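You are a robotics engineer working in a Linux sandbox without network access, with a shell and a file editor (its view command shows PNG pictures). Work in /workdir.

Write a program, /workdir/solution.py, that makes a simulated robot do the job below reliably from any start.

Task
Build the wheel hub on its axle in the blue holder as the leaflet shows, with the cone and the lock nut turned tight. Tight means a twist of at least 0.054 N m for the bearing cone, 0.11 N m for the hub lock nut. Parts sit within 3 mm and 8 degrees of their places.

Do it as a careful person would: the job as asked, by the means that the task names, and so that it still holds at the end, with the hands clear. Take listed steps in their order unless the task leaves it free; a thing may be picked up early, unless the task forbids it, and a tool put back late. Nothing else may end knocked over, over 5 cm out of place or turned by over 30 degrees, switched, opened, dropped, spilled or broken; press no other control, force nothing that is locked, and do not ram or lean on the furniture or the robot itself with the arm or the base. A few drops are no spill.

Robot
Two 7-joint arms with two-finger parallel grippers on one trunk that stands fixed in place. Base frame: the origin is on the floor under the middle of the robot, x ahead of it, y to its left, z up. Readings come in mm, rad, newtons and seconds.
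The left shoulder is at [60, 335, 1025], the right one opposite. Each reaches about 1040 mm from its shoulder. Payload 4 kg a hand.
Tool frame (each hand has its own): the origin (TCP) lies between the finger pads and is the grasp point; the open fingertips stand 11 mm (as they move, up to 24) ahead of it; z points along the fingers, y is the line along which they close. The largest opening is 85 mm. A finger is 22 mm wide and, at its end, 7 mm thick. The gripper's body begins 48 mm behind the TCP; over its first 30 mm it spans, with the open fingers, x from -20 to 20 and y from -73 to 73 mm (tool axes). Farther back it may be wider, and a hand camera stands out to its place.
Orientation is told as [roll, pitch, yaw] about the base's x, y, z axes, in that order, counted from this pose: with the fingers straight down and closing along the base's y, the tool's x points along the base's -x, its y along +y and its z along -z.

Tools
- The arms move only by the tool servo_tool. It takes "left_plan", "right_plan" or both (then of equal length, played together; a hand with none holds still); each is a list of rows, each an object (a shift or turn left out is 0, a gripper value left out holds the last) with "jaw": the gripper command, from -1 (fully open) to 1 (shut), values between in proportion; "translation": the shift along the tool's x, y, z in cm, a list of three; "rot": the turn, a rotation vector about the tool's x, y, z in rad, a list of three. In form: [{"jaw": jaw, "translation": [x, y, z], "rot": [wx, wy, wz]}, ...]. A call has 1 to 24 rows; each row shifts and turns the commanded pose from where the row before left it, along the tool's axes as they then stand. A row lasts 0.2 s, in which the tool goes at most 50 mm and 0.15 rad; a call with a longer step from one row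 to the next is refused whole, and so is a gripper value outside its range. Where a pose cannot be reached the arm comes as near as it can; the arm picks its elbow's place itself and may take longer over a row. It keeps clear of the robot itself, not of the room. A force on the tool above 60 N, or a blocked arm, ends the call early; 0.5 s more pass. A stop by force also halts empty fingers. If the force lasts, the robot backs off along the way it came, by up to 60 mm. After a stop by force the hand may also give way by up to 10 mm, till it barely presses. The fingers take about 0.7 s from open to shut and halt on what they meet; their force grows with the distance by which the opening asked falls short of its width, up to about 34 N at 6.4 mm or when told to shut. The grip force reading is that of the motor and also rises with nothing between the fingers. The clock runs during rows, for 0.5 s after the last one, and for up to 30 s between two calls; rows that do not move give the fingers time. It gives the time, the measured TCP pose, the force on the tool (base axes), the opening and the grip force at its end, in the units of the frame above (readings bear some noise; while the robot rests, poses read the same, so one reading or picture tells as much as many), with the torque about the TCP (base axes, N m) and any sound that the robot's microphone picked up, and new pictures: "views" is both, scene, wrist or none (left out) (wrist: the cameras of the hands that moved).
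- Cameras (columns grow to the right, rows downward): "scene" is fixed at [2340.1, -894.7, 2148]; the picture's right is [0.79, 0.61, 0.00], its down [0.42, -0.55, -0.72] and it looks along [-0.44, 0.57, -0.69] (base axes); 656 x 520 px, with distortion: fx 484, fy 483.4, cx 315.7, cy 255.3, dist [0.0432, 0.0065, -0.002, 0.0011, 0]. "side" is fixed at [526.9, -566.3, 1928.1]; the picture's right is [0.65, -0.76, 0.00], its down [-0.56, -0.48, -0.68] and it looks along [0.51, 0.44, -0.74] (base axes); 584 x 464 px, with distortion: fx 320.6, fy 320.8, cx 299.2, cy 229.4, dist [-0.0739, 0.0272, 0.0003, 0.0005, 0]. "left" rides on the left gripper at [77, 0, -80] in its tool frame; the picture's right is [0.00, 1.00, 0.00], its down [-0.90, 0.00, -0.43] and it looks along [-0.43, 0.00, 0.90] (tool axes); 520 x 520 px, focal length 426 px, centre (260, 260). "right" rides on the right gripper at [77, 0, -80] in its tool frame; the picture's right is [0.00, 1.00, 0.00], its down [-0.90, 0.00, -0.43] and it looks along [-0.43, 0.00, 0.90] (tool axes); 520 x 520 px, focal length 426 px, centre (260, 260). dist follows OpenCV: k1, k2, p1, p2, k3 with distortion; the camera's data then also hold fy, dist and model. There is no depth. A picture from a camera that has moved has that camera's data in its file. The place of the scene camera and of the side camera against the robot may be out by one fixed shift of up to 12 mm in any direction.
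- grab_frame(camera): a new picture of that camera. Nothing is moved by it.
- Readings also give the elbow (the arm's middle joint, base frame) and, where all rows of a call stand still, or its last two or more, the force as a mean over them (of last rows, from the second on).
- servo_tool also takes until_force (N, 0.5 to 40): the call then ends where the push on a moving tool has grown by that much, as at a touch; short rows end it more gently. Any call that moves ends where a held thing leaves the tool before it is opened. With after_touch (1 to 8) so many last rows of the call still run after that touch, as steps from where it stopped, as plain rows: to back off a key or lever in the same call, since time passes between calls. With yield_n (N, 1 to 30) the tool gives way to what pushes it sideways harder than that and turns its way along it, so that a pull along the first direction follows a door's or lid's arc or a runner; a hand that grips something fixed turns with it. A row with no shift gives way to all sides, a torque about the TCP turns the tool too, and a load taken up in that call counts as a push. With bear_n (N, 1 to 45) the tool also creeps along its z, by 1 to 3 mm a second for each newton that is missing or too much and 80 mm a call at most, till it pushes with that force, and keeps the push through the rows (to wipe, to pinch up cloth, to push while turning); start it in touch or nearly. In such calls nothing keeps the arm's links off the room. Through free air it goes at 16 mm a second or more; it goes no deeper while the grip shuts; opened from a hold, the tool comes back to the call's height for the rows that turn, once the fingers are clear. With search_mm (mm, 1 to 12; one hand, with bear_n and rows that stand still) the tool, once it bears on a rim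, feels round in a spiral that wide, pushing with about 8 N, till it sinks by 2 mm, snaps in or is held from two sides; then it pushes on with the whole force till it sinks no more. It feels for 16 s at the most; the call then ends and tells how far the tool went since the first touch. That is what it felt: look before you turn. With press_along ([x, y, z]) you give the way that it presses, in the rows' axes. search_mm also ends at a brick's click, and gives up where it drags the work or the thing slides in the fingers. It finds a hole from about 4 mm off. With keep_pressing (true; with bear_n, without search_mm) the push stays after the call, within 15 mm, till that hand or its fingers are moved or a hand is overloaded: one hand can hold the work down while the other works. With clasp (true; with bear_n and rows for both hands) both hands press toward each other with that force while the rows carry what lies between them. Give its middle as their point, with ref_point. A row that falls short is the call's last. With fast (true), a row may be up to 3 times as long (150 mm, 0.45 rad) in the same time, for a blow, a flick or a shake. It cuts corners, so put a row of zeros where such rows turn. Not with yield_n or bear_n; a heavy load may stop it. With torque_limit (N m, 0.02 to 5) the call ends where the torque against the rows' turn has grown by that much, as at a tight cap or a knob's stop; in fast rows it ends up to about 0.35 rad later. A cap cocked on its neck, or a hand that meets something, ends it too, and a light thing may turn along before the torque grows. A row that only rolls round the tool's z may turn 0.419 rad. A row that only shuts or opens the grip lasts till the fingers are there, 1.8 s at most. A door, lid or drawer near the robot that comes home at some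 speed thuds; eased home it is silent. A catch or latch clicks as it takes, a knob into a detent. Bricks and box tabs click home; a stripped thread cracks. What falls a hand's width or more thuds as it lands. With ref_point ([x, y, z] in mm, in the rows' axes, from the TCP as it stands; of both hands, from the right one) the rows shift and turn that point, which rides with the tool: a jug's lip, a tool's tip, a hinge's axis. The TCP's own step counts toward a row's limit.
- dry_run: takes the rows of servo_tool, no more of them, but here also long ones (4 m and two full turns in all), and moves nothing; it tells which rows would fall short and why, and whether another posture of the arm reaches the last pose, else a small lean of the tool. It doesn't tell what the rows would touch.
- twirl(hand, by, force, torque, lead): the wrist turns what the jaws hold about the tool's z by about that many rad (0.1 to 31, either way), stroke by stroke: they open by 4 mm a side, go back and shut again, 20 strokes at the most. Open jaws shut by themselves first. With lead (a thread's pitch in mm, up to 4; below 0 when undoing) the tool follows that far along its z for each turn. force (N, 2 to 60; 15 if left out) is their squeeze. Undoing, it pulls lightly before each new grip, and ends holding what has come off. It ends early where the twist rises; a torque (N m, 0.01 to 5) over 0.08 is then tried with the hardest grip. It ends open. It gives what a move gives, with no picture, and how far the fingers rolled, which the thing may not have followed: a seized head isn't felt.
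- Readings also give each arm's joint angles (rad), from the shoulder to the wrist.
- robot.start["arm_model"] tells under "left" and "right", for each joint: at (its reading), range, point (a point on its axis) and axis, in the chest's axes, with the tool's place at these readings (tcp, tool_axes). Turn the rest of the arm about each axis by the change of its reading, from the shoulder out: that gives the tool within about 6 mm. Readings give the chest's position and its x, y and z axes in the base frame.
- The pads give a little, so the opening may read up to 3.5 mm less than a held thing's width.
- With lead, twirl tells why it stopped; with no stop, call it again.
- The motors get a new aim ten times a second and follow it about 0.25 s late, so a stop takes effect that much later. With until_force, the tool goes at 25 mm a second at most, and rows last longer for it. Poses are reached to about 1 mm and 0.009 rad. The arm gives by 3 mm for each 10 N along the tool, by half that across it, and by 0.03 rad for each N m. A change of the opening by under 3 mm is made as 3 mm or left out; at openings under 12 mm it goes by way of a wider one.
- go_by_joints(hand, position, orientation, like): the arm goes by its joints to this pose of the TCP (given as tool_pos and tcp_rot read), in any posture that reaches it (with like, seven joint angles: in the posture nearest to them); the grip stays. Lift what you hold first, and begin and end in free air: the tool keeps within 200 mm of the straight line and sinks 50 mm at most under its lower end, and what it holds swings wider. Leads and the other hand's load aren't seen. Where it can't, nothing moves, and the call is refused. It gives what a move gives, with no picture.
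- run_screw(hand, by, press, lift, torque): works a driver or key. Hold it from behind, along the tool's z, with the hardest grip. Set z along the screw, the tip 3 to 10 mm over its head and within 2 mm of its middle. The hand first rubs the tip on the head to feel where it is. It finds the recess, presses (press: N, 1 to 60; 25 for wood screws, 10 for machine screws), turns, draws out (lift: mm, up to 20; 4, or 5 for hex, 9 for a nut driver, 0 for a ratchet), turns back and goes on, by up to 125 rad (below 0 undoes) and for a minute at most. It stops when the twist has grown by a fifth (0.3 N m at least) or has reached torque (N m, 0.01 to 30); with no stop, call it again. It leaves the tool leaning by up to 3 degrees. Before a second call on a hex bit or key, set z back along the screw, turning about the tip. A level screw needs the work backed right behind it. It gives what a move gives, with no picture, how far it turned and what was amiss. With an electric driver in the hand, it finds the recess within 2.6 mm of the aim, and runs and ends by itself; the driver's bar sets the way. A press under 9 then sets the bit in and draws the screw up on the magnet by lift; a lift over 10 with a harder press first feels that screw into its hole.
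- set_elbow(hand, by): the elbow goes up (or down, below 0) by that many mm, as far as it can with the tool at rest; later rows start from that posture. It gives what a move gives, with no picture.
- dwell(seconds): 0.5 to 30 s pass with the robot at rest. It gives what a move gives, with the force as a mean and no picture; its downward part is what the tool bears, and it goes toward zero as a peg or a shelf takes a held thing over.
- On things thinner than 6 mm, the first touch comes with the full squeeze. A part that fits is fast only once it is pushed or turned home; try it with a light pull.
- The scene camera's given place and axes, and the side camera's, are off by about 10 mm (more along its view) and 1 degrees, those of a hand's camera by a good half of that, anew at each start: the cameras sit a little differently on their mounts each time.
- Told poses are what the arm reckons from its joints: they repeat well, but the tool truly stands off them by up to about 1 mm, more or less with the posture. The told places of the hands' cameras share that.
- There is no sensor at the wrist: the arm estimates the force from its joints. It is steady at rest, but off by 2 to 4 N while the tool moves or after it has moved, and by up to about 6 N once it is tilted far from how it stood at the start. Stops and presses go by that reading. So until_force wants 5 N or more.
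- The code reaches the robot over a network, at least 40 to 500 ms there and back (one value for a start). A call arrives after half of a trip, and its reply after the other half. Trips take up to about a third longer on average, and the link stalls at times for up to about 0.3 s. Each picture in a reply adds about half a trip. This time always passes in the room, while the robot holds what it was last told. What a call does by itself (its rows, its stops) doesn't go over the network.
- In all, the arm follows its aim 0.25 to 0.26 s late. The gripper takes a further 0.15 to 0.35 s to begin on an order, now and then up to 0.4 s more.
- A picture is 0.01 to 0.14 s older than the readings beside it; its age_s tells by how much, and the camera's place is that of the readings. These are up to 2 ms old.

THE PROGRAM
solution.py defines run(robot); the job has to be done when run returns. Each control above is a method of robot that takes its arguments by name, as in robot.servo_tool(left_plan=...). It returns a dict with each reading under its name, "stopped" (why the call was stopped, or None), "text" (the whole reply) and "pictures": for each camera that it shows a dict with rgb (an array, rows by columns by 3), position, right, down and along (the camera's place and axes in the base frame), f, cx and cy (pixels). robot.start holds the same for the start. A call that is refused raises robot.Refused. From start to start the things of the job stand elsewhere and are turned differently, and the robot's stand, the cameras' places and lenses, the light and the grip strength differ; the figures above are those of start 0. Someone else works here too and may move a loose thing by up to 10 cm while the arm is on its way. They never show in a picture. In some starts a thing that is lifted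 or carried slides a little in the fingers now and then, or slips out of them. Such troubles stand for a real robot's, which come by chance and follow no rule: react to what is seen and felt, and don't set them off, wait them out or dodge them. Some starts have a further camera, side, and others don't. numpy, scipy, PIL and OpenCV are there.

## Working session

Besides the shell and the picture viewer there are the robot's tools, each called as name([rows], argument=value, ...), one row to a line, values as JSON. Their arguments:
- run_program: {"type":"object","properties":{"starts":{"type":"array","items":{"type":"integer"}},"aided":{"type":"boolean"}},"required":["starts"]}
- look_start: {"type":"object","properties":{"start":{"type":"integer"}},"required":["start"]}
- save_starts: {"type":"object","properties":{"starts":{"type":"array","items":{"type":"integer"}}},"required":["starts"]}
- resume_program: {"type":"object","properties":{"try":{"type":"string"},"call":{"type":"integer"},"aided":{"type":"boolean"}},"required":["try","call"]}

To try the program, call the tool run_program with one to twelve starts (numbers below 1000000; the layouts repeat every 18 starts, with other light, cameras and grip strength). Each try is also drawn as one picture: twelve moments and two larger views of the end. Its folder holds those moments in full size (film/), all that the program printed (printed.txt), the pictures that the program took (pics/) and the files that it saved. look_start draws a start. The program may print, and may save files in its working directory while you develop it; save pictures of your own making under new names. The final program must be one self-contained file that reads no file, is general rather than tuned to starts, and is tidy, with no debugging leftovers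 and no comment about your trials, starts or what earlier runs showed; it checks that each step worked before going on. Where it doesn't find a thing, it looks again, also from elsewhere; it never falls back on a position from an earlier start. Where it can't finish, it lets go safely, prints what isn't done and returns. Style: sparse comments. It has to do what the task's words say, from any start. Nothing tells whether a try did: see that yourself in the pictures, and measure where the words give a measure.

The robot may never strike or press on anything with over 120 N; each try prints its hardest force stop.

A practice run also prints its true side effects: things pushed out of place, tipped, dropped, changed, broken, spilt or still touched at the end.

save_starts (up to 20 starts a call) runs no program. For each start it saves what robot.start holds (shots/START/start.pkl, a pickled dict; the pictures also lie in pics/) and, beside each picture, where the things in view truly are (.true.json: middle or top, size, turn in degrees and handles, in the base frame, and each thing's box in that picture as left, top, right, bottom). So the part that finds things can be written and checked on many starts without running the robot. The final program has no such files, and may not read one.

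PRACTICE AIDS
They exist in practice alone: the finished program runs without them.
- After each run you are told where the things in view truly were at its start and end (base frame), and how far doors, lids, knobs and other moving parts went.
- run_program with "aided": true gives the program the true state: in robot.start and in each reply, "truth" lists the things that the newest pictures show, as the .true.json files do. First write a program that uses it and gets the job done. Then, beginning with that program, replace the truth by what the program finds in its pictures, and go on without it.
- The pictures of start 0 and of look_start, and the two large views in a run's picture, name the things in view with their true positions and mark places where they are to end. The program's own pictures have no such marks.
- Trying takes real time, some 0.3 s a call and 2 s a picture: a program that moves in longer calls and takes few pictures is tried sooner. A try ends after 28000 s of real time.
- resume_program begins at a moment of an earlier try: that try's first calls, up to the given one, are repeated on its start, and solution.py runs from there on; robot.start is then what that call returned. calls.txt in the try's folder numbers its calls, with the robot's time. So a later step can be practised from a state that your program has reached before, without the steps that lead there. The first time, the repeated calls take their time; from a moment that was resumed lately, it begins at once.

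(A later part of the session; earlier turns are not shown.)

```bash
cd /workdir && wc -l p1_geo.py p2_see.py p3_arm.py p4_job.py dev.py && cat mk.sh && cat p1_geo.py && cat dev.py
```

```text
  106 p1_geo.py
  355 p2_see.py
  128 p3_arm.py
  631 p4_job.py
   57 dev.py
 1277 total
#!/bin/sh
cd /workdir && cat p1_geo.py p2_see.py p3_arm.py p4_job.py > lib.py && cat lib.py dev.py $1 > solution.py && python3 -c "import solution"
"""Builds the wheel hub on its axle with the left arm, guided by that hand's camera and by touch."""
import itertools
from collections import namedtuple

import cv2
import numpy as np
from scipy.optimize import least_squares
from scipy.spatial.transform import Rotation

UP = np.array([0.0, 0.0, 1.0])
SHOULDER = np.array([60.0, 335.0, 1025.0])
DOWN_POSE = np.diag([-1.0, 1.0, -1.0])
CAMERA_AT = np.array([77.0, 0.0, -80.0])
CAMERA_AXES = np.array([[0, -0.9031, -0.4295], [1, 0, 0], [0, -0.4295, 0.9031]])
# At this tilt the camera looks straight down, and the axle passes between it and the gripper's body.
LEAN = 0.47


# Geometry

def turn(vector):
    return Rotation.from_rotvec(vector).as_matrix()


def attitude(yaw, tilt):
    """Tool axes. A tilt above 0 swings the fingers toward the camera's side."""
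    return turn([0, 0, yaw]) @ turn([0, tilt, 0]) @ DOWN_POSE


def outward(point):
    """The yaw that puts the camera on the side away from the shoulder."""
    return np.arctan2(point[1] - SHOULDER[1], point[0] - SHOULDER[0]) + np.pi


def wrap(angle, period=2 * np.pi):
    return (angle + period / 2) % period - period / 2


def unit(v):
    return v / (np.linalg.norm(v, axis=-1, keepdims=True) + 1e-9)


def heading_vector(angle):
    return np.array([np.cos(angle), np.sin(angle), 0.0])


def apart(a, b):
    return np.linalg.norm((a - b)[..., :2], axis=-1)


def ramp(x, low, high):
    return np.clip((x - low) / (high - low), 0, 1)


def grid(span, step):
    axes = [np.arange(-round(s / step), round(s / step) + 1) * step for s in span]
    return np.stack(np.meshgrid(*axes, indexing="ij"), -1).reshape(-1, 3)


def tip_ahead(opening):
    return float(np.interp(opening, [0, 18, 32, 45, 65, 85], [23.8, 23.6, 22.8, 21.2, 17.0, 10.5]))


# An outline is a pair of arrays: points, and the direction of the edge at each.

def circle(radius, z, n=40):
    a = np.arange(n) * 2 * np.pi / n
    c, s = np.cos(a), np.sin(a)
    return np.c_[radius * c, radius * s, np.full(n, z)], np.c_[-s, c, 0 * c]


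def joined(*outlines):
    return tuple(np.vstack(a) for a in zip(*outlines))


def circles(*sizes):
    return joined(*[circle(*size) for size in sizes])


def lines(*ends, n=8):
    ends = np.array(ends, float)
    points = [a + (b - a) * t for a, b in ends for t in (np.arange(n) + 0.5) / n]
    return np.array(points), np.repeat([(b - a) / np.linalg.norm(b - a) for a, b in ends], n, axis=0)


def polygon(corners, n=8):
    return lines(*zip(corners, corners[1:] + corners[:1]), n=n)


def rectangle(length, width, z, x=0.0, n=8):
    return polygon([(x + a * length / 2, b * width / 2, z) for a, b in ((1, 1), (-1, 1), (-1, -1), (1, -1))], n)


def hexagon(across, z):
    return polygon([heading_vector((k + 0.5) * np.pi / 3) * across / np.sqrt(3) + z * UP for k in range(6)])


def flanks(toward, *spans):
    """The sides of upright cylinders (radius, bottom, top), as seen from the given direction."""
    side = heading_vector(np.arctan2(toward[1], toward[0]) + np.pi / 2)
    return lines(*[(s * r * side + low * UP, s * r * side + high * UP) for r, low, high in spans for s in (-1, 1)], n=12)


def turned(outline, axes):
    return tuple(a @ axes.T for a in outline)



import pickle, time, os
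np.set_printoptions(precision=2, suppress=True, linewidth=220)
_S = {"n": 0, "calls": 0, "truth": {}, "clock": 0}
def debug(*a):
    if a[0] == "cand" and a[4] < 0.1: return
    print(f"[{_S['calls']} {_S['clock']:.0f}s]", *[round(float(x), 3) if isinstance(x, (float, np.floating)) else x for x in a])
def extra(r):
    return [l for l in r["text"].split("\n") if not l.startswith(("left", "right", "chest", "head", "clock", "stopped"))]
class _Robot:
    def __init__(s, r): s.r, s.start, s.Refused = r, r.start, r.Refused
    def __getattr__(s, n):
        f = getattr(s.r, n)
        def g(**k):
            out = f(**k); _S["calls"] += 1; _S["clock"] = out.get("clock") or _S["clock"]
            if out.get("stopped") and "until_force" not in k and n != "twirl": debug("STOP", n, out["stopped"])
            if n == "servo_tool" and extra(out) not in ([], [""]): debug("TEXT", extra(out))
            t = out.get("truth")
            if n == "grab_frame" and t:
                t = t["things"] if isinstance(t, dict) else t
                _S["now"] = t
                for x in t:
                    if not x["name"].startswith(("hub", "dust r", "ball", "brass", "bearing", "axle", "leaflet", "hand")): continue
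                    key = (x["name"], *x["centre"], x["tilt"])
                    if key not in _S["truth"]:
                        _S["truth"][key] = 1
                        if _S["n"] > 8: debug("   T", x["name"], x["centre"], x["yaw"], x["tilt"], x["foot_top_z"])
            return out
        return g
_picture = Job.picture
def picture(self):
    v = _picture(self); _S["n"] += 1
    pickle.dump(dict(pic=dict(rgb=cv2.imencode(".png", v.rgb)[1], f=v.f, cx=v.centre[0], cy=v.centre[1], position=v.told_at, right=v.told_axes[:, 0], down=v.told_axes[:, 1], along=v.told_axes[:, 2]),
                     opening=v.opening, mount=self.camera.mount, colour=self.camera.bench_colour, bench=self.bench, base=getattr(self, "base", None), held=self.held and self.held.name, truth=_S.get('now'),
                     foot=getattr(self, "foot", None), part_axes=getattr(self, "part_axes", None)), open(f"v{_S['calls']:03d}.pkl", "wb"))
    return v
Job.picture = picture
_follow = Arm.follow
def follow(self, poses, *a, **k):
    ok = _follow(self, poses, *a, **k)
    if not ok and not k: debug("SHORT", self.pos - poses[-1][0], self.yaw - poses[-1][1], self.tilt - poses[-1][2], np.array(self.joints))
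    return ok
Arm.follow = follow
_pass = Job.pass_over
def pass_over(self, *a):
    ok = _pass(self, *a); _S.setdefault("j", []).append([_S["calls"], *self.arm.joints])
    return ok
Job.pass_over = pass_over
_run = run
def run(robot):
    t = time.time()
    try: _run(_Robot(robot))
    finally:
        j = np.array(_S.get("j", [[0] * 8])); np.save("joints.npy", j)
        import resource
        debug("END", time.time() - t, j.min(0)[1:], j.max(0)[1:], resource.getrusage(0).ru_maxrss // 1024)
```

```bash
cd /workdir && cat p2_see.py
```

```text
# Seeing

COLOURS = {
    "any": lambda light, warm, green: 1,
    "steel": lambda light, warm, green: ramp(warm, -0.08, -0.2) * ramp(warm, -0.8, -0.6),
    "paper": lambda light, warm, green: COLOURS["steel"](light, warm, green) * ramp(light, -0.6, -0.4),
    "black": lambda light, warm, green: ramp(light, -0.4, -1.0) * ramp(warm, 0.3, 0.1),
    "orange": lambda light, warm, green: ramp(warm, 0.18, 0.32) * ramp(green, 0.02, -0.03),
    "brass": lambda light, warm, green: ramp(warm, 0.2, 0.4) * ramp(green, 0.08, 0.15),
    "wood": lambda light, warm, green: ramp(warm, -0.14, -0.08) * ramp(green, 0.02, 0.04),
    "bench": lambda light, warm, green: ramp(warm, -0.14, -0.08) * ramp(warm, 0.28, 0.2),
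    "bare": lambda light, warm, green: ramp(np.abs(warm), 0.14, 0.07) * ramp(green, 0.04, 0.02)}


class Camera:
    """What is learnt about the hand's camera: its true seat, and the colour it gives the bench."""

    def __init__(self):
        self.mount = np.zeros(6)
        self.bench_colour = None


class View:
    def __init__(self, picture, camera, opening):
        self.rgb, self.camera, self.opening = picture["rgb"], camera, opening
        self.f, self.centre = picture["f"], np.array([picture["cx"], picture["cy"]], float)
        self.told_at = np.array(picture["position"], float)
        self.told_axes = np.array([picture["right"], picture["down"], picture["along"]], float).T
        self.tool_axes = Rotation.from_matrix(self.told_axes @ CAMERA_AXES.T).as_matrix()
        self.tcp = self.told_at - self.tool_axes @ CAMERA_AT
        r, g, b = np.moveaxis(np.log(self.rgb.astype(np.float32) + 12), -1, 0)
        self.logs = np.dstack([(r + 2 * g + b) / 4, r - b, g - (r + b) / 2])
        self.cache = {}
        self.remount()
        self.clear = self.unhidden()

    def remount(self):
        self.at = self.told_at + self.told_axes @ self.camera.mount[:3]
        self.axes = self.told_axes @ turn(self.camera.mount[3:])

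    def project(self, points):
        q = (points - self.at) @ self.axes
        return self.centre + self.f * q[..., :2] / np.maximum(q[..., 2:], 1e-3)

    def on_plane(self, pixels, z):
        xy = (np.asarray(pixels, float) - self.centre) / self.f
        rays = np.concatenate([xy, np.ones_like(xy[..., :1])], -1) @ self.axes.T
        return self.at + rays * (z - self.at[2]) / rays[..., 2:]

    def gradients(self, blur):
        if blur not in self.cache:
            image = cv2.GaussianBlur(self.logs * np.float32([1, 1.5, 2]), (0, 0), blur)
            self.cache[blur] = [cv2.Sobel(image, -1, i, 1 - i, scale=np.hypot(blur, 1) * 2.5 / 8) for i in (1, 0)]
        return self.cache[blur]

    def unhidden(self):
        """1 where the fingers do not hide the scene."""
        mask = np.ones(self.rgb.shape[:2], np.uint8)
        half, tip = self.opening / 2, tip_ahead(self.opening)
        for side in (-1, 1):
            for x, outer, near, far in ((12, half + 9, tip + 1, tip - 40), (20, half + 32, tip - 40, -60)):
                corners = np.array(list(itertools.product((-x, x), (side * half, side * outer), (near, far))))
                pixels = self.project(self.tcp + corners @ self.tool_axes.T)
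                cv2.fillConvexPoly(mask, cv2.convexHull(pixels.astype(np.int32)), 0)
        return mask

    def tint(self, colour):
        """How well each pixel has the named colour, judged against that of the bench; 0 on the fingers."""
        if colour.startswith("not "):
            return self.clear - self.tint(colour[4:])
        if colour not in self.cache:
            channels = np.moveaxis(cv2.GaussianBlur(self.logs, (0, 0), 0.7) - self.camera.bench_colour, -1, 0)
            self.cache[colour] = np.float32(COLOURS[colour](*channels) * self.clear)
        return self.cache[colour]

    def shade(self, colour, points):
        return sample(self.tint(colour), self.project(points))

    def share(self, colour, places, points):
        return self.shade(colour, places[:, None] + points).mean(1)

    def looks(self, points):
        """Colour and graininess at each point, for comparing pictures taken at different times."""
        soft = cv2.GaussianBlur(self.logs, (0, 0), 2.5)
        grain = np.abs(cv2.GaussianBlur(self.logs[..., 0], (0, 0), 0.8) - soft[..., 0])
        image = np.dstack([soft - np.median(soft, axis=(0, 1)), 5 * cv2.GaussianBlur(grain, (0, 0), 2.5)])
        return sample(image, self.project(points))

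    def edges(self, points, tangents, blur):
        """Edge strength at the points, across the tangents, from 0 to 1."""
        pixels = self.project(points)
        t = unit(self.project(points + 0.2 * tangents) - pixels)
        gx, gy = (sample(g, pixels) for g in self.gradients(blur))
        across = np.linalg.norm(gx * t[..., 1:] - gy * t[..., :1], axis=-1)
        along = np.linalg.norm(gx * t[..., :1] + gy * t[..., 1:], axis=-1)
        strength = np.maximum(across - along, 0)
        return strength / (strength + 0.3)

    def fit(self, outline, places, blur):
        return self.edges(places[:, None] + outline[0], outline[1], blur).mean(1)


def sample(image, pixels):
    flat = np.clip(pixels.reshape(-1, 2), -9, 9999).astype(np.float32)
    block = np.resize(flat, (-(-len(flat) // 1024), 1024, 2))
    values = cv2.remap(image, block, None, cv2.INTER_LINEAR)
    return values.reshape((-1,) + image.shape[2:])[:len(flat)].reshape(pixels.shape[:-1] + image.shape[2:])


def locate(views, outline, guess, span, axes=np.eye(3)):
    """The place within `span` of the guess where the outline fits best, and how well it fits."""
    place, span = np.array(guess, float), np.array(span, float)
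    outlines = [turned(outline((v.at - place) @ axes) if callable(outline) else outline, axes) for v in views]
    for step, blur in ((1.2, 1.8), (0.5, 1.0), (0.15, 0.8)):
        places = place + grid(span, step) @ axes.T
        score = np.mean([v.fit(o, places, blur) for v, o in zip(views, outlines)], axis=0)
        place, span = places[score.argmax()], (span > 0) * step * 1.2
    return place, score.max()


def best_turn(views, outline, place, angles):
    scores = [sum(v.fit(turned(outline, turn(a * UP)), place[None], 1.2)[0] for v in views) for a in angles]
    return angles[int(np.argmax(scores))]


def calibrate(views, camera, bench):
    """Sets the camera's seat from the grain of the bench; gives the bench's height and the matches that agree."""
    sift = cv2.SIFT_create(1200, contrastThreshold=0.008)
    features = [sift.detectAndCompute(cv2.cvtColor(v.rgb, cv2.COLOR_RGB2GRAY), v.clear) for v in views]
    pairs = []
    for (a, (keys_a, codes_a)), (b, (keys_b, codes_b)) in itertools.combinations(zip(views, features), 2):
        if min(len(keys_a), len(keys_b)) > 2:
            good = [m for m, n in cv2.BFMatcher().knnMatch(codes_a, codes_b, k=2) if m.distance < 0.75 * n.distance]
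            pixels = np.reshape([keys_a[m.queryIdx].pt + keys_b[m.trainIdx].pt for m in good], (-1, 4)) - 0.25
            pairs.append((a, pixels[:, :2], b, pixels[:, 2:]))

    def gaps(x):
        camera.mount = x[:6]
        for v in views:
            v.remount()
        return np.vstack([(a.on_plane(p, x[6]) - b.on_plane(q, x[6]))[:, :2] for a, p, b, q in pairs])

    x, unit = np.r_[camera.mount, bench], np.array([5, 5, 5, 0.01, 0.01, 0.01, 10])
    for limit in (30, 5, 1.5):
        near = np.linalg.norm(gaps(x), axis=1) < limit
        x = least_squares(lambda y: np.r_[gaps(y)[near].ravel(), 0.1 * (y / unit)[:6]], x,
                          loss="cauchy", f_scale=limit / 4, x_scale=unit).x
    return x[6], int((np.linalg.norm(gaps(x), axis=1) < 1).sum())


def spot_holder(views, bench):
    """Rough middle and heading of the blue plate, or None."""
    found = []
    for v in views:
        warm = cv2.GaussianBlur(v.logs[..., 1], (0, 0), 1)
        blue = cv2.morphologyEx(np.uint8(warm < -0.4), cv2.MORPH_CLOSE, np.ones((3, 3)))
        for contour in cv2.findContours(blue, cv2.RETR_EXTERNAL, cv2.CHAIN_APPROX_SIMPLE)[0]:
            hull = cv2.convexHull(contour)
            flat = np.float32(v.on_plane(hull[:, 0], bench + 10)[:, :2])
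            if 3000 < cv2.contourArea(flat) < 13000:
                inside = cv2.fillConvexPoly(np.zeros_like(blue), hull, 1)
                around = np.median(warm[cv2.dilate(inside, np.ones((17, 17))) > inside])
                middle, (a, b), angle = cv2.minAreaRect(flat)
                misfit = abs(max(a, b) - 110) + abs(min(a, b) - 70)
                if around > 0.12:
                    score = blue[inside > 0].mean() - misfit / 100
                    found.append((score, np.r_[middle, bench], np.radians(angle + 90 * (a < b))))
    return max(found, key=lambda f: f[0])[1:] if found else None


def find_boards(views, middle):
    """The (middle, length, width, heading) of each wooden board round about the given point of their level."""
    places = grid([420, 420, 0], 2) + middle
    wood = sum(v.shade("wood", places) for v in views) / (sum(v.shade("any", places) for v in views) + 0.1)
    wood = cv2.morphologyEx(np.uint8(cv2.blur(wood.reshape(421, 421).T, (3, 3)) > 0.5), cv2.MORPH_OPEN, np.ones((5, 5)))
    boxes = [cv2.minAreaRect(c * 2) for c in cv2.findContours(wood, cv2.RETR_EXTERNAL, cv2.CHAIN_APPROX_SIMPLE)[0]
             if cv2.contourArea(c * 2) > 2000]
    return [(places[0] + [x, y, 0], a + 2, b + 2, np.radians(angle)) for (x, y), (a, b), angle in boxes]


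def find_leaflet(views, bench, heading):
    """Points on the tent-shaped leaflet, which stands along the bench, fitted from one of the paper's corners."""
    corners = []
    for v in views:
        paper = cv2.morphologyEx(np.uint8(v.tint("paper") > 0.5), cv2.MORPH_OPEN, np.ones((3, 3)))
        beside = cv2.blur(v.tint("bench"), (25, 25), borderType=cv2.BORDER_CONSTANT)
        for contour in cv2.findContours(paper, cv2.RETR_EXTERNAL, cv2.CHAIN_APPROX_SIMPLE)[0]:
            if cv2.contourArea(contour) > 1500:
                pixels = cv2.approxPolyDP(cv2.convexHull(contour), 12, True)[:, 0]
                corners += [v.on_plane(p, bench) for p in pixels if beside[p[1], p[0]] > 0.55]
    rim = lines(*[((x, y, 0), end) for y in (0, 193) for x, end in
                  ((0, (210, y, 0)), (210, (420, y, 0)), (0, (0, 96.5, 265)), (420, (420, 96.5, 265)))])
    x, y, _ = grid([210, 96, 0], 12).T
    faces = np.c_[x + 210, y + 96.5, 265 - np.abs(y) * 265 / 96.5]
    inner = faces[(np.abs(x) < 195) & (faces[:, 2] > 10)][::5]
    best, points, corners = 0.0, np.zeros((0, 3)), np.array(corners)
    for yaw, ends, sides in itertools.product(np.arange(-0.6, 0.6, 0.025) if len(corners) else [], (-1, 1), (-1, 1)):
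        axes = turn((heading + yaw) * UP) * [ends, sides, 1]
        score = sum(v.fit(turned(rim, axes), corners, 1.8) + 0.3 * v.share("paper", corners, inner @ axes.T)
                    - 2 * v.share("bench", corners, inner @ axes.T) for v in views)
        if score.max() > best:
            best, points = score.max(), faces @ axes.T + corners[score.argmax()]
    return points


# The parts. Heights count from a part's foot.

class Part:
    """A turned part, made of cylinders (radius, bottom, top). It is `width` wide at the height `grip`, where
    the fingers take it. From above it shows its `outline`, and its colour at the height `face`."""

    def __init__(self, name, colour, width, grip, hole, face, outline, cylinders):
        self.name, self.colour, self.outline = name, colour, outline
        self.width, self.grip, self.hole = width, grip, hole
        self.radius, self.height = max(c[0] for c in cylinders), cylinders[0][1] + cylinders[-1][2]
        self.cylinders = np.array(cylinders) - [0, self.height / 2, self.height / 2]
        self.reversible = [c[0] for c in cylinders] == [c[0] for c in cylinders[::-1]]
        self.face = circles(*[(hole + (width / 2 - hole) * t, face, 12) for t in (0.35, 0.7)])[0]
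        self.rims, self.tangents = self.skin(0, 2.5)
        self.inside, self.around = self.skin(-1.2, 6)[0], self.skin(2.5, 5)[0]
        rays = [np.array([np.sin(a), 0, np.cos(a)]) for a in np.linspace(0, np.pi, 37)]
        steps = np.arange(0.5, 60, 0.5)[:, None]
        self.shown = np.array([self.misses(self.rims, steps * ray, -0.3) for ray in rays])
        self.beside = np.array([self.misses(self.around, np.r_[steps, -steps] * ray, 1.5) for ray in rays])

    def skin(self, grown, spacing):
        """The rims and flanks about the part's middle, for an eye on the side of +x."""
        rims = [(r + grown, z) for r, low, high in self.cylinders for z in (low - grown, high + grown)]
        rims += [(self.hole - grown, s * (self.cylinders[-1, 2] + min(grown, 0))) for s in (-1, 1) if self.hole]
        sides = [lines(((0, s * (r + grown), low), (0, s * (r + grown), high)), n=int((high - low) / spacing) + 1)
                 for r, low, high in self.cylinders for s in (-1, 1)]
        return joined(*sides, *[circle(r, z, int(min(r, 14) * 6 / spacing) + 2) for r, z in rims])

    def misses(self, points, steps, grown):
        x, y, z = np.moveaxis(points[:, None] + steps, -1, 0)
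        r = np.hypot(x, y)
        hits = [(r < radius + grown) & (z > low - grown) & (z < high + grown) for radius, low, high in self.cylinders]
        return ~(np.any(hits, 0) & (r >= self.hole - grown)).any(1)

    def rims_from(self, toward):
        shown = self.shown[round(np.arccos(unit(toward)[2]) * 36 / np.pi)]
        outline = self.rims[shown] + self.height / 2 * UP, self.tangents[shown]
        return turned(outline, turn(np.arctan2(toward[1], toward[0]) * UP))

    def below(self, axes):
        """How far the part reaches under its middle."""
        (r, low, high), up = self.cylinders.T, axes[..., 2:]
        return (r * np.sqrt(np.maximum(1 - up ** 2, 0)) - np.minimum(low * up, high * up)).max(-1)

    def likeness(self, view, middles, axes, blur):
        """How well the colour and, given a blur, the edges in the picture fit each pose."""
        toward = unit(view.at - middles)
        side = unit(np.cross(axes, toward))
        frames = np.stack([np.cross(side, axes), side, axes], 1)
        polar = np.round(np.arccos((axes * toward).sum(1)) * 36 / np.pi).astype(int)
        inside = view.shade(self.colour, middles[:, None] + self.inside @ frames)
        around = 1 - view.shade("not " + self.colour, middles[:, None] + self.around @ frames)
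        score = inside.mean(1) - 1.3 * np.average(around, 1, self.beside[polar])
        if blur:
            edges = view.edges(middles[:, None] + self.rims @ frames, self.tangents @ frames, blur)
            score += 2 * np.average(edges, 1, self.shown[polar])
        return score


def axle_outline(toward):
    return joined(circles((4.3, 146), (10.5, 37), (10.5, 28.5)), flanks(toward, (4, 55, 93), (4.4, 98, 144)))


def tip_outline(toward):
    return joined(circle(4.3, 0), flanks(toward, (4.4, -15, -1)))


AXLE = Part("axle", "steel", 9, 131, 0, 146, axle_outline,
            [(4.3, 0, 17), (9.2, 17, 28.5), (10.5, 28.5, 37), (8.25, 37, 42.5), (6.2, 42.5, 50.5), (4.3, 50.5, 146)])
RING = Part("dust ring", "orange", 32, 2.5, 8.5, 5, circles((16, 5), (8.5, 5)), [(16, 0, 5)])
CAGE = Part("ball cage", "steel", 28, 3.5, 7, 4, circles((14, 4), (7, 4)), [(14, 2.5, 4.5)])
SHELL = Part("hub shell", "steel", 56, 55.5, 6.5, 57, circles((28, 57, 80), (6.6, 56), (18.5, 66)),
             [(19, 0, 9), (28, 9, 12), (13.5, 12, 54), (28, 54, 57), (19, 57, 66)])
CONE = Part("bearing cone", "steel", 21, 18, 4.8, 22, circles((10.4, 22), (4.7, 22)),
            [(5.9, 0, 8), (8.25, 8, 13.5), (10.5, 13.5, 22)])
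SPACER = Part("brass spacer", "brass", 18, 2.5, 4.9, 5, circles((8.8, 5), (4.9, 5)), [(8.8, 0, 5)])
NUT = Part("lock nut", "steel", 17.4, 4, 4.9, 8, circles((8.9, 8), (4.8, 8)), [(9.1, 0, 8)])
LEAST_LIKENESS = {AXLE: 0.8, RING: 1.5, CAGE: 1.3, SHELL: 0.9, CONE: 1.2, SPACER: 1.5, NUT: 1.1}
SHAFT = np.arange(55, 140, 12)[:, None] * UP
HOLDER_TOP = joined(circle(5, 42.5), *[rectangle(6.5, 23.5, 49, x) for x in (-12.2, 12.2)])
HOLDER = joined(HOLDER_TOP, rectangle(109, 69, 10, n=16))
# Parts stand on the bench, on a board or plate, or on a peg.
LEVELS = np.array([0.0, 10.0, 18.0])


def find_standing(views, part, middle, span, bench):
    """The places of such parts that stand upright within `span` of the middle, the surest first."""
    if part is AXLE:
        colour, inside, around = "black", SHAFT, circles(*[(11, z, 4) for z in SHAFT[:, 2]])[0]
    else:
        colour, inside, around = part.colour, part.face, circle(part.radius * 1.15 + 2.5, part.face[0, 2], 16)[0]

    def shade(view, places):
        share = view.share(colour, places, inside) - view.share(colour, places, around)
        if part in (CONE, NUT):
            deep = view.share("black", places, circles((0.5, part.height, 2), (2.5, part.height, 6))[0])
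            share *= 1 - 0.6 * np.abs(deep - (part is CONE))
        return share

    step = max(2.5, part.width / 7)
    heights = [9] if span > 200 else LEVELS
    places = np.vstack([grid([span, span, 0], step) + [*middle[:2], bench + z] for z in heights])
    seen = np.array([v.share("any", places, inside[::3]) > 0.7 for v in views])
    rough, found = sum(shade(v, places) * s for v, s in zip(views, seen)) / (seen.sum(0) + 0.3), []
    while rough.max() > 0.2 and len(found) < 6:
        best = rough.argmax()
        rough[apart(places, places[best]) < max(15, part.width * 0.75)] = 0
        seeing = list(itertools.compress(views, seen[:, best]))
        place, fit = locate(seeing, part.outline, places[best], [step, step, 9 * (len(seeing) > 1)])
        found.append((fit * np.mean([shade(v, place[None])[0] for v in seeing]), place))
        debug("cand", part.name, place, fit, found[-1][0], len(seeing))
    found.sort(key=lambda f: -f[0])
    return [place for score, place in found if score > (0.08 if part is AXLE else 0.22)]


def find_anyhow(views, part, middle, span, ground):
    """The score, middle and axis of the likeliest such part on the `ground` near the middle, however it lies."""
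    rng, size = np.random.default_rng(0), max(part.radius, part.height / 2)

    def mean(score, middles):
        seen = [v.shade("any", middles) for v in views]
        return sum(w * score(v) for w, v in zip(seen, views) if w.any()) / (sum(seen) + 0.1)

    def sunk(middles, axes):
        lowest = np.maximum(ground.bench + part.below(axes), ground.under(middles) + min(part.grip, part.width / 2.5))
        return lowest - 2 - middles[:, 2]

    def judge(middles, axes, blur):
        return mean(lambda v: part.likeness(v, middles, axes, blur), middles) - 0.1 * np.maximum(sunk(middles, axes), 0)

    spots = np.vstack([grid([span, span, 0], 4) + [*middle[:2], ground.bench + z] for z in (5, 20, 35)])
    disc, halo = circles((part.width * 0.4, 0, 8), (part.width * 0.25, 0, 4))[0], circle(part.width * 0.75 + 6, 0, 12)[0]
    odds = mean(lambda v: v.share(part.colour, spots, disc) - 1.3 + 1.3 * v.share("not " + part.colour, spots, halo), spots)
    odds = np.maximum(odds * (ground.under(spots) < spots[:, 2]), 0.01) ** 3
    axes = unit(rng.normal(size=(60000, 3)))
    axes[::8] = UP
    middles = spots[rng.choice(len(spots), len(axes), p=odds / odds.sum())] + rng.uniform(-1, 1, axes.shape) * [2, 2, 6]
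    middles += axes * rng.uniform(-1, 1, (len(axes), 1)) * max(0, part.height / 2 - part.radius)
    resting = np.argsort(np.abs(sunk(middles, axes) + 11) > 12, kind="stable")[:6000]
    middles, axes = middles[resting], axes[resting]
    scores = judge(middles, axes, 0)
    for step, keep in zip(np.geomspace(3, 0.2, 16), np.geomspace(80, 3, 16).astype(int)):
        best = np.argsort(-scores)[:keep]
        noise = rng.normal(size=(2, keep, 30, 3)) * step * (np.arange(30) > 0)[:, None]
        middles, axes = middles[best, None] + noise[0], unit(axes[best, None] + noise[1] / size)
        scores = judge(middles.reshape(-1, 3), axes.reshape(-1, 3), 1.8 if step > 0.6 else 1.0).reshape(keep, 30)
        best = np.arange(keep), scores.argmax(1)
        scores, middles, axes = scores[best], middles[best], axes[best]
    return max(zip(scores, middles, axes), key=lambda found: found[0])
```

```bash
cd /workdir && cat p3_arm.py
```

```text
# Moving

class Arm:
    """One arm. Its yaw is kept unwrapped, so that the last joint stays within its range."""

    def __init__(self, robot, side):
        self.robot, self.side = robot, side
        self.jaw = float(np.clip(1 - 2 * robot.start[side + "_opening"] / 85, -1, 1))
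        self.note(robot.start)
        self.resync()

    def note(self, reply):
        self.stopped = reply["stopped"]
        self.pos = np.array(reply[self.side + "_tool_pos"], float)
        self.axes = Rotation.from_euler("xyz", reply[self.side + "_tcp_rot"]).as_matrix() @ DOWN_POSE
        self.opening = reply[self.side + "_opening"]
        self.joints = reply[self.side + "_joint angles"]

    def resync(self):
        """Takes the measured pose as the commanded one."""
        self.aim, self.aim_axes = self.pos.copy(), self.axes.copy()
        _, self.tilt, yaw = Rotation.from_matrix(self.axes @ DOWN_POSE).as_euler("xyz")
        about = outward(self.pos) - self.joints[6] - self.joints[4] * np.cos(self.joints[5])
        self.yaw = about + wrap(yaw - about)

    def play(self, rows, **options):
        for i in range(0, len(rows), 24):
            self.note(self.robot.servo_tool(**{self.side + "_plan": rows[i:i + 24]}, **options))
            if self.stopped:
                break

    def follow(self, poses, step=40.0, **options):
        """Goes through the poses (position, yaw, tilt); tells whether it came to the last."""
        rows = []
        for pos, yaw, tilt in poses:
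            askew = Rotation.from_matrix(attitude(self.yaw, self.tilt).T @ self.aim_axes).as_rotvec()
            angle = np.hypot(yaw - self.yaw, tilt - self.tilt) + np.linalg.norm(askew)
            n = int(max(1, np.ceil(np.linalg.norm(pos - self.aim) / step), np.ceil(angle / 0.14)))
            axes = [attitude(self.yaw + (yaw - self.yaw) * t, self.tilt + (tilt - self.tilt) * t)
                    @ turn(askew * (1 - t)) for t in np.linspace(0, 1, n + 1)]
            rows += [{"jaw": self.jaw, "rot": Rotation.from_matrix(a.T @ b).as_rotvec().tolist(),
                      "translation": (a.T @ (pos - self.aim) / n / 10).tolist()} for a, b in zip(axes, axes[1:])]
            self.aim, self.aim_axes, self.yaw, self.tilt = np.array(pos, float), axes[-1], yaw, tilt
        self.play(rows + [{"jaw": self.jaw}] * (0 if options else 2), **options)
        askew = Rotation.from_matrix(self.axes.T @ self.aim_axes).magnitude()
        if self.stopped or np.linalg.norm(self.pos - self.aim) > 4 or askew > 0.06:
            self.resync()
            return False
        return True

    def move(self, pos, yaw=None, tilt=None, step=40.0, **options):
        pose = np.array(pos, float), self.yaw if yaw is None else yaw, self.tilt if tilt is None else tilt
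        return self.follow([pose], step, **options)

    def settle(self, where, goal):
        """Brings a point of the tool to its goal, against the arm's small sticking."""
        for _ in range(4):
            error = goal - self.pos - self.axes @ where
            if np.linalg.norm(error) < 0.45:
                break
            self.move(self.aim + error * (0.8 if np.linalg.norm(error) < 2 else 1), step=10)

    def wound_up(self):
        return abs(self.joints[2]) > 2.2 or abs(self.joints[4]) > 2.6 or abs(self.joints[0]) > 2.4

    def unwind(self, pos):
        """Goes by the joints to the plain posture with the fingers down at `pos`."""
        azimuth = outward(pos) - np.pi
        try:
            self.note(self.robot.go_by_joints(hand=self.side, position=pos.tolist(), orientation=[0, 0, wrap(outward(pos))],
                                              like=[-azimuth, 0.4, 0, 1.3, 0, 1.4, 0]))
        except self.robot.Refused as refusal:
            debug("REFUSED", refusal)
        self.resync()

    def grip(self, opening):
        self.jaw = float(np.clip(1 - 2 * opening / 85, -1, 1))
        self.play([{"jaw": self.jaw}] * 3)
        return self.opening


def hand_points(opening):
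    """Points on the fingers, the gripper, its camera and the wrist, in the tool's axes."""
    half, tip = opening / 2, tip_ahead(opening)
    boxes = [((-11, 11), (half, half + 7.5), (tip - 20, tip), 4),
             ((-11, 11), (half, half + 13), (tip - 40, tip - 20), 7),
             ((-19, 19), (half - 5, min(half + 33, 73)), (tip - 62, tip - 40), 10),
             ((-20, 20), (0, 62 + half / 4), (-95, -48), 14),
             ((-57, 40), (0, 45), (-320, -80), 25),
             ((40, 103), (0, 17), (-130, -72), 15),
             ((40, 82), (0, 46), (-175, -140), 20)]
    points = np.vstack([list(itertools.product(*[np.linspace(a, b, int((b - a) / step) + 2) for a, b in sides]))
                        for *sides, step in boxes])
    return np.vstack([points, points * [1, -1, 1]])


def strain(pos, yaw, tilt):
    """How awkward a pose is for the left arm: 0 is easy, 100 is out of reach."""
    fingers = attitude(yaw, tilt)[:, 2]
    wrist = pos - 310 * fingers - SHOULDER
    reach = np.linalg.norm(wrist)
    slope = np.arcsin(wrist[2] / reach) - np.arccos(np.clip((reach ** 2 - 78200) / (629 * reach), -1, 1))
    forearm = np.cos(slope) * heading_vector(np.arctan2(wrist[1], wrist[0])) + np.sin(slope) * UP
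    bend = np.arccos(forearm @ fingers)
    spin = abs(yaw - outward(pos))
    return (100 * (ramp(reach, 712, 738) + ramp(reach, 285, 245) + ramp(bend, 1.9, 2.05) + ramp(spin, 2.5, 3.0))
            + 15 * ramp(bend, 0.4, 0.1) + 2 * spin + max(0, reach - 738))


class Relief:
    """A height map of the bench, made of upright cylinders (x, y, radius, top) widened by a margin."""

    def __init__(self, cylinders, bench, margin):
        self.bench, self.corner = bench, np.array([-300.0, -800.0])
        self.heights = np.full((2200, 1800), bench, np.float32)
        for x, y, radius, top in sorted(cylinders, key=lambda c: c[3]):
            middle = np.round(([x, y] - self.corner) * 16).astype(int)
            cv2.circle(self.heights, middle.tolist(), int((radius + margin) * 16), float(top), -1, shift=4)

    def under(self, points):
        column, row = np.round(points[:, :2] - self.corner).astype(int).T
        return self.heights[np.clip(row, 0, 2199), np.clip(column, 0, 1799)]

    def depth(self, points):
        """How deep the points reach into what stands there; below 0 if they are clear of it."""
        return (self.under(points) - points[:, 2]).max()
```

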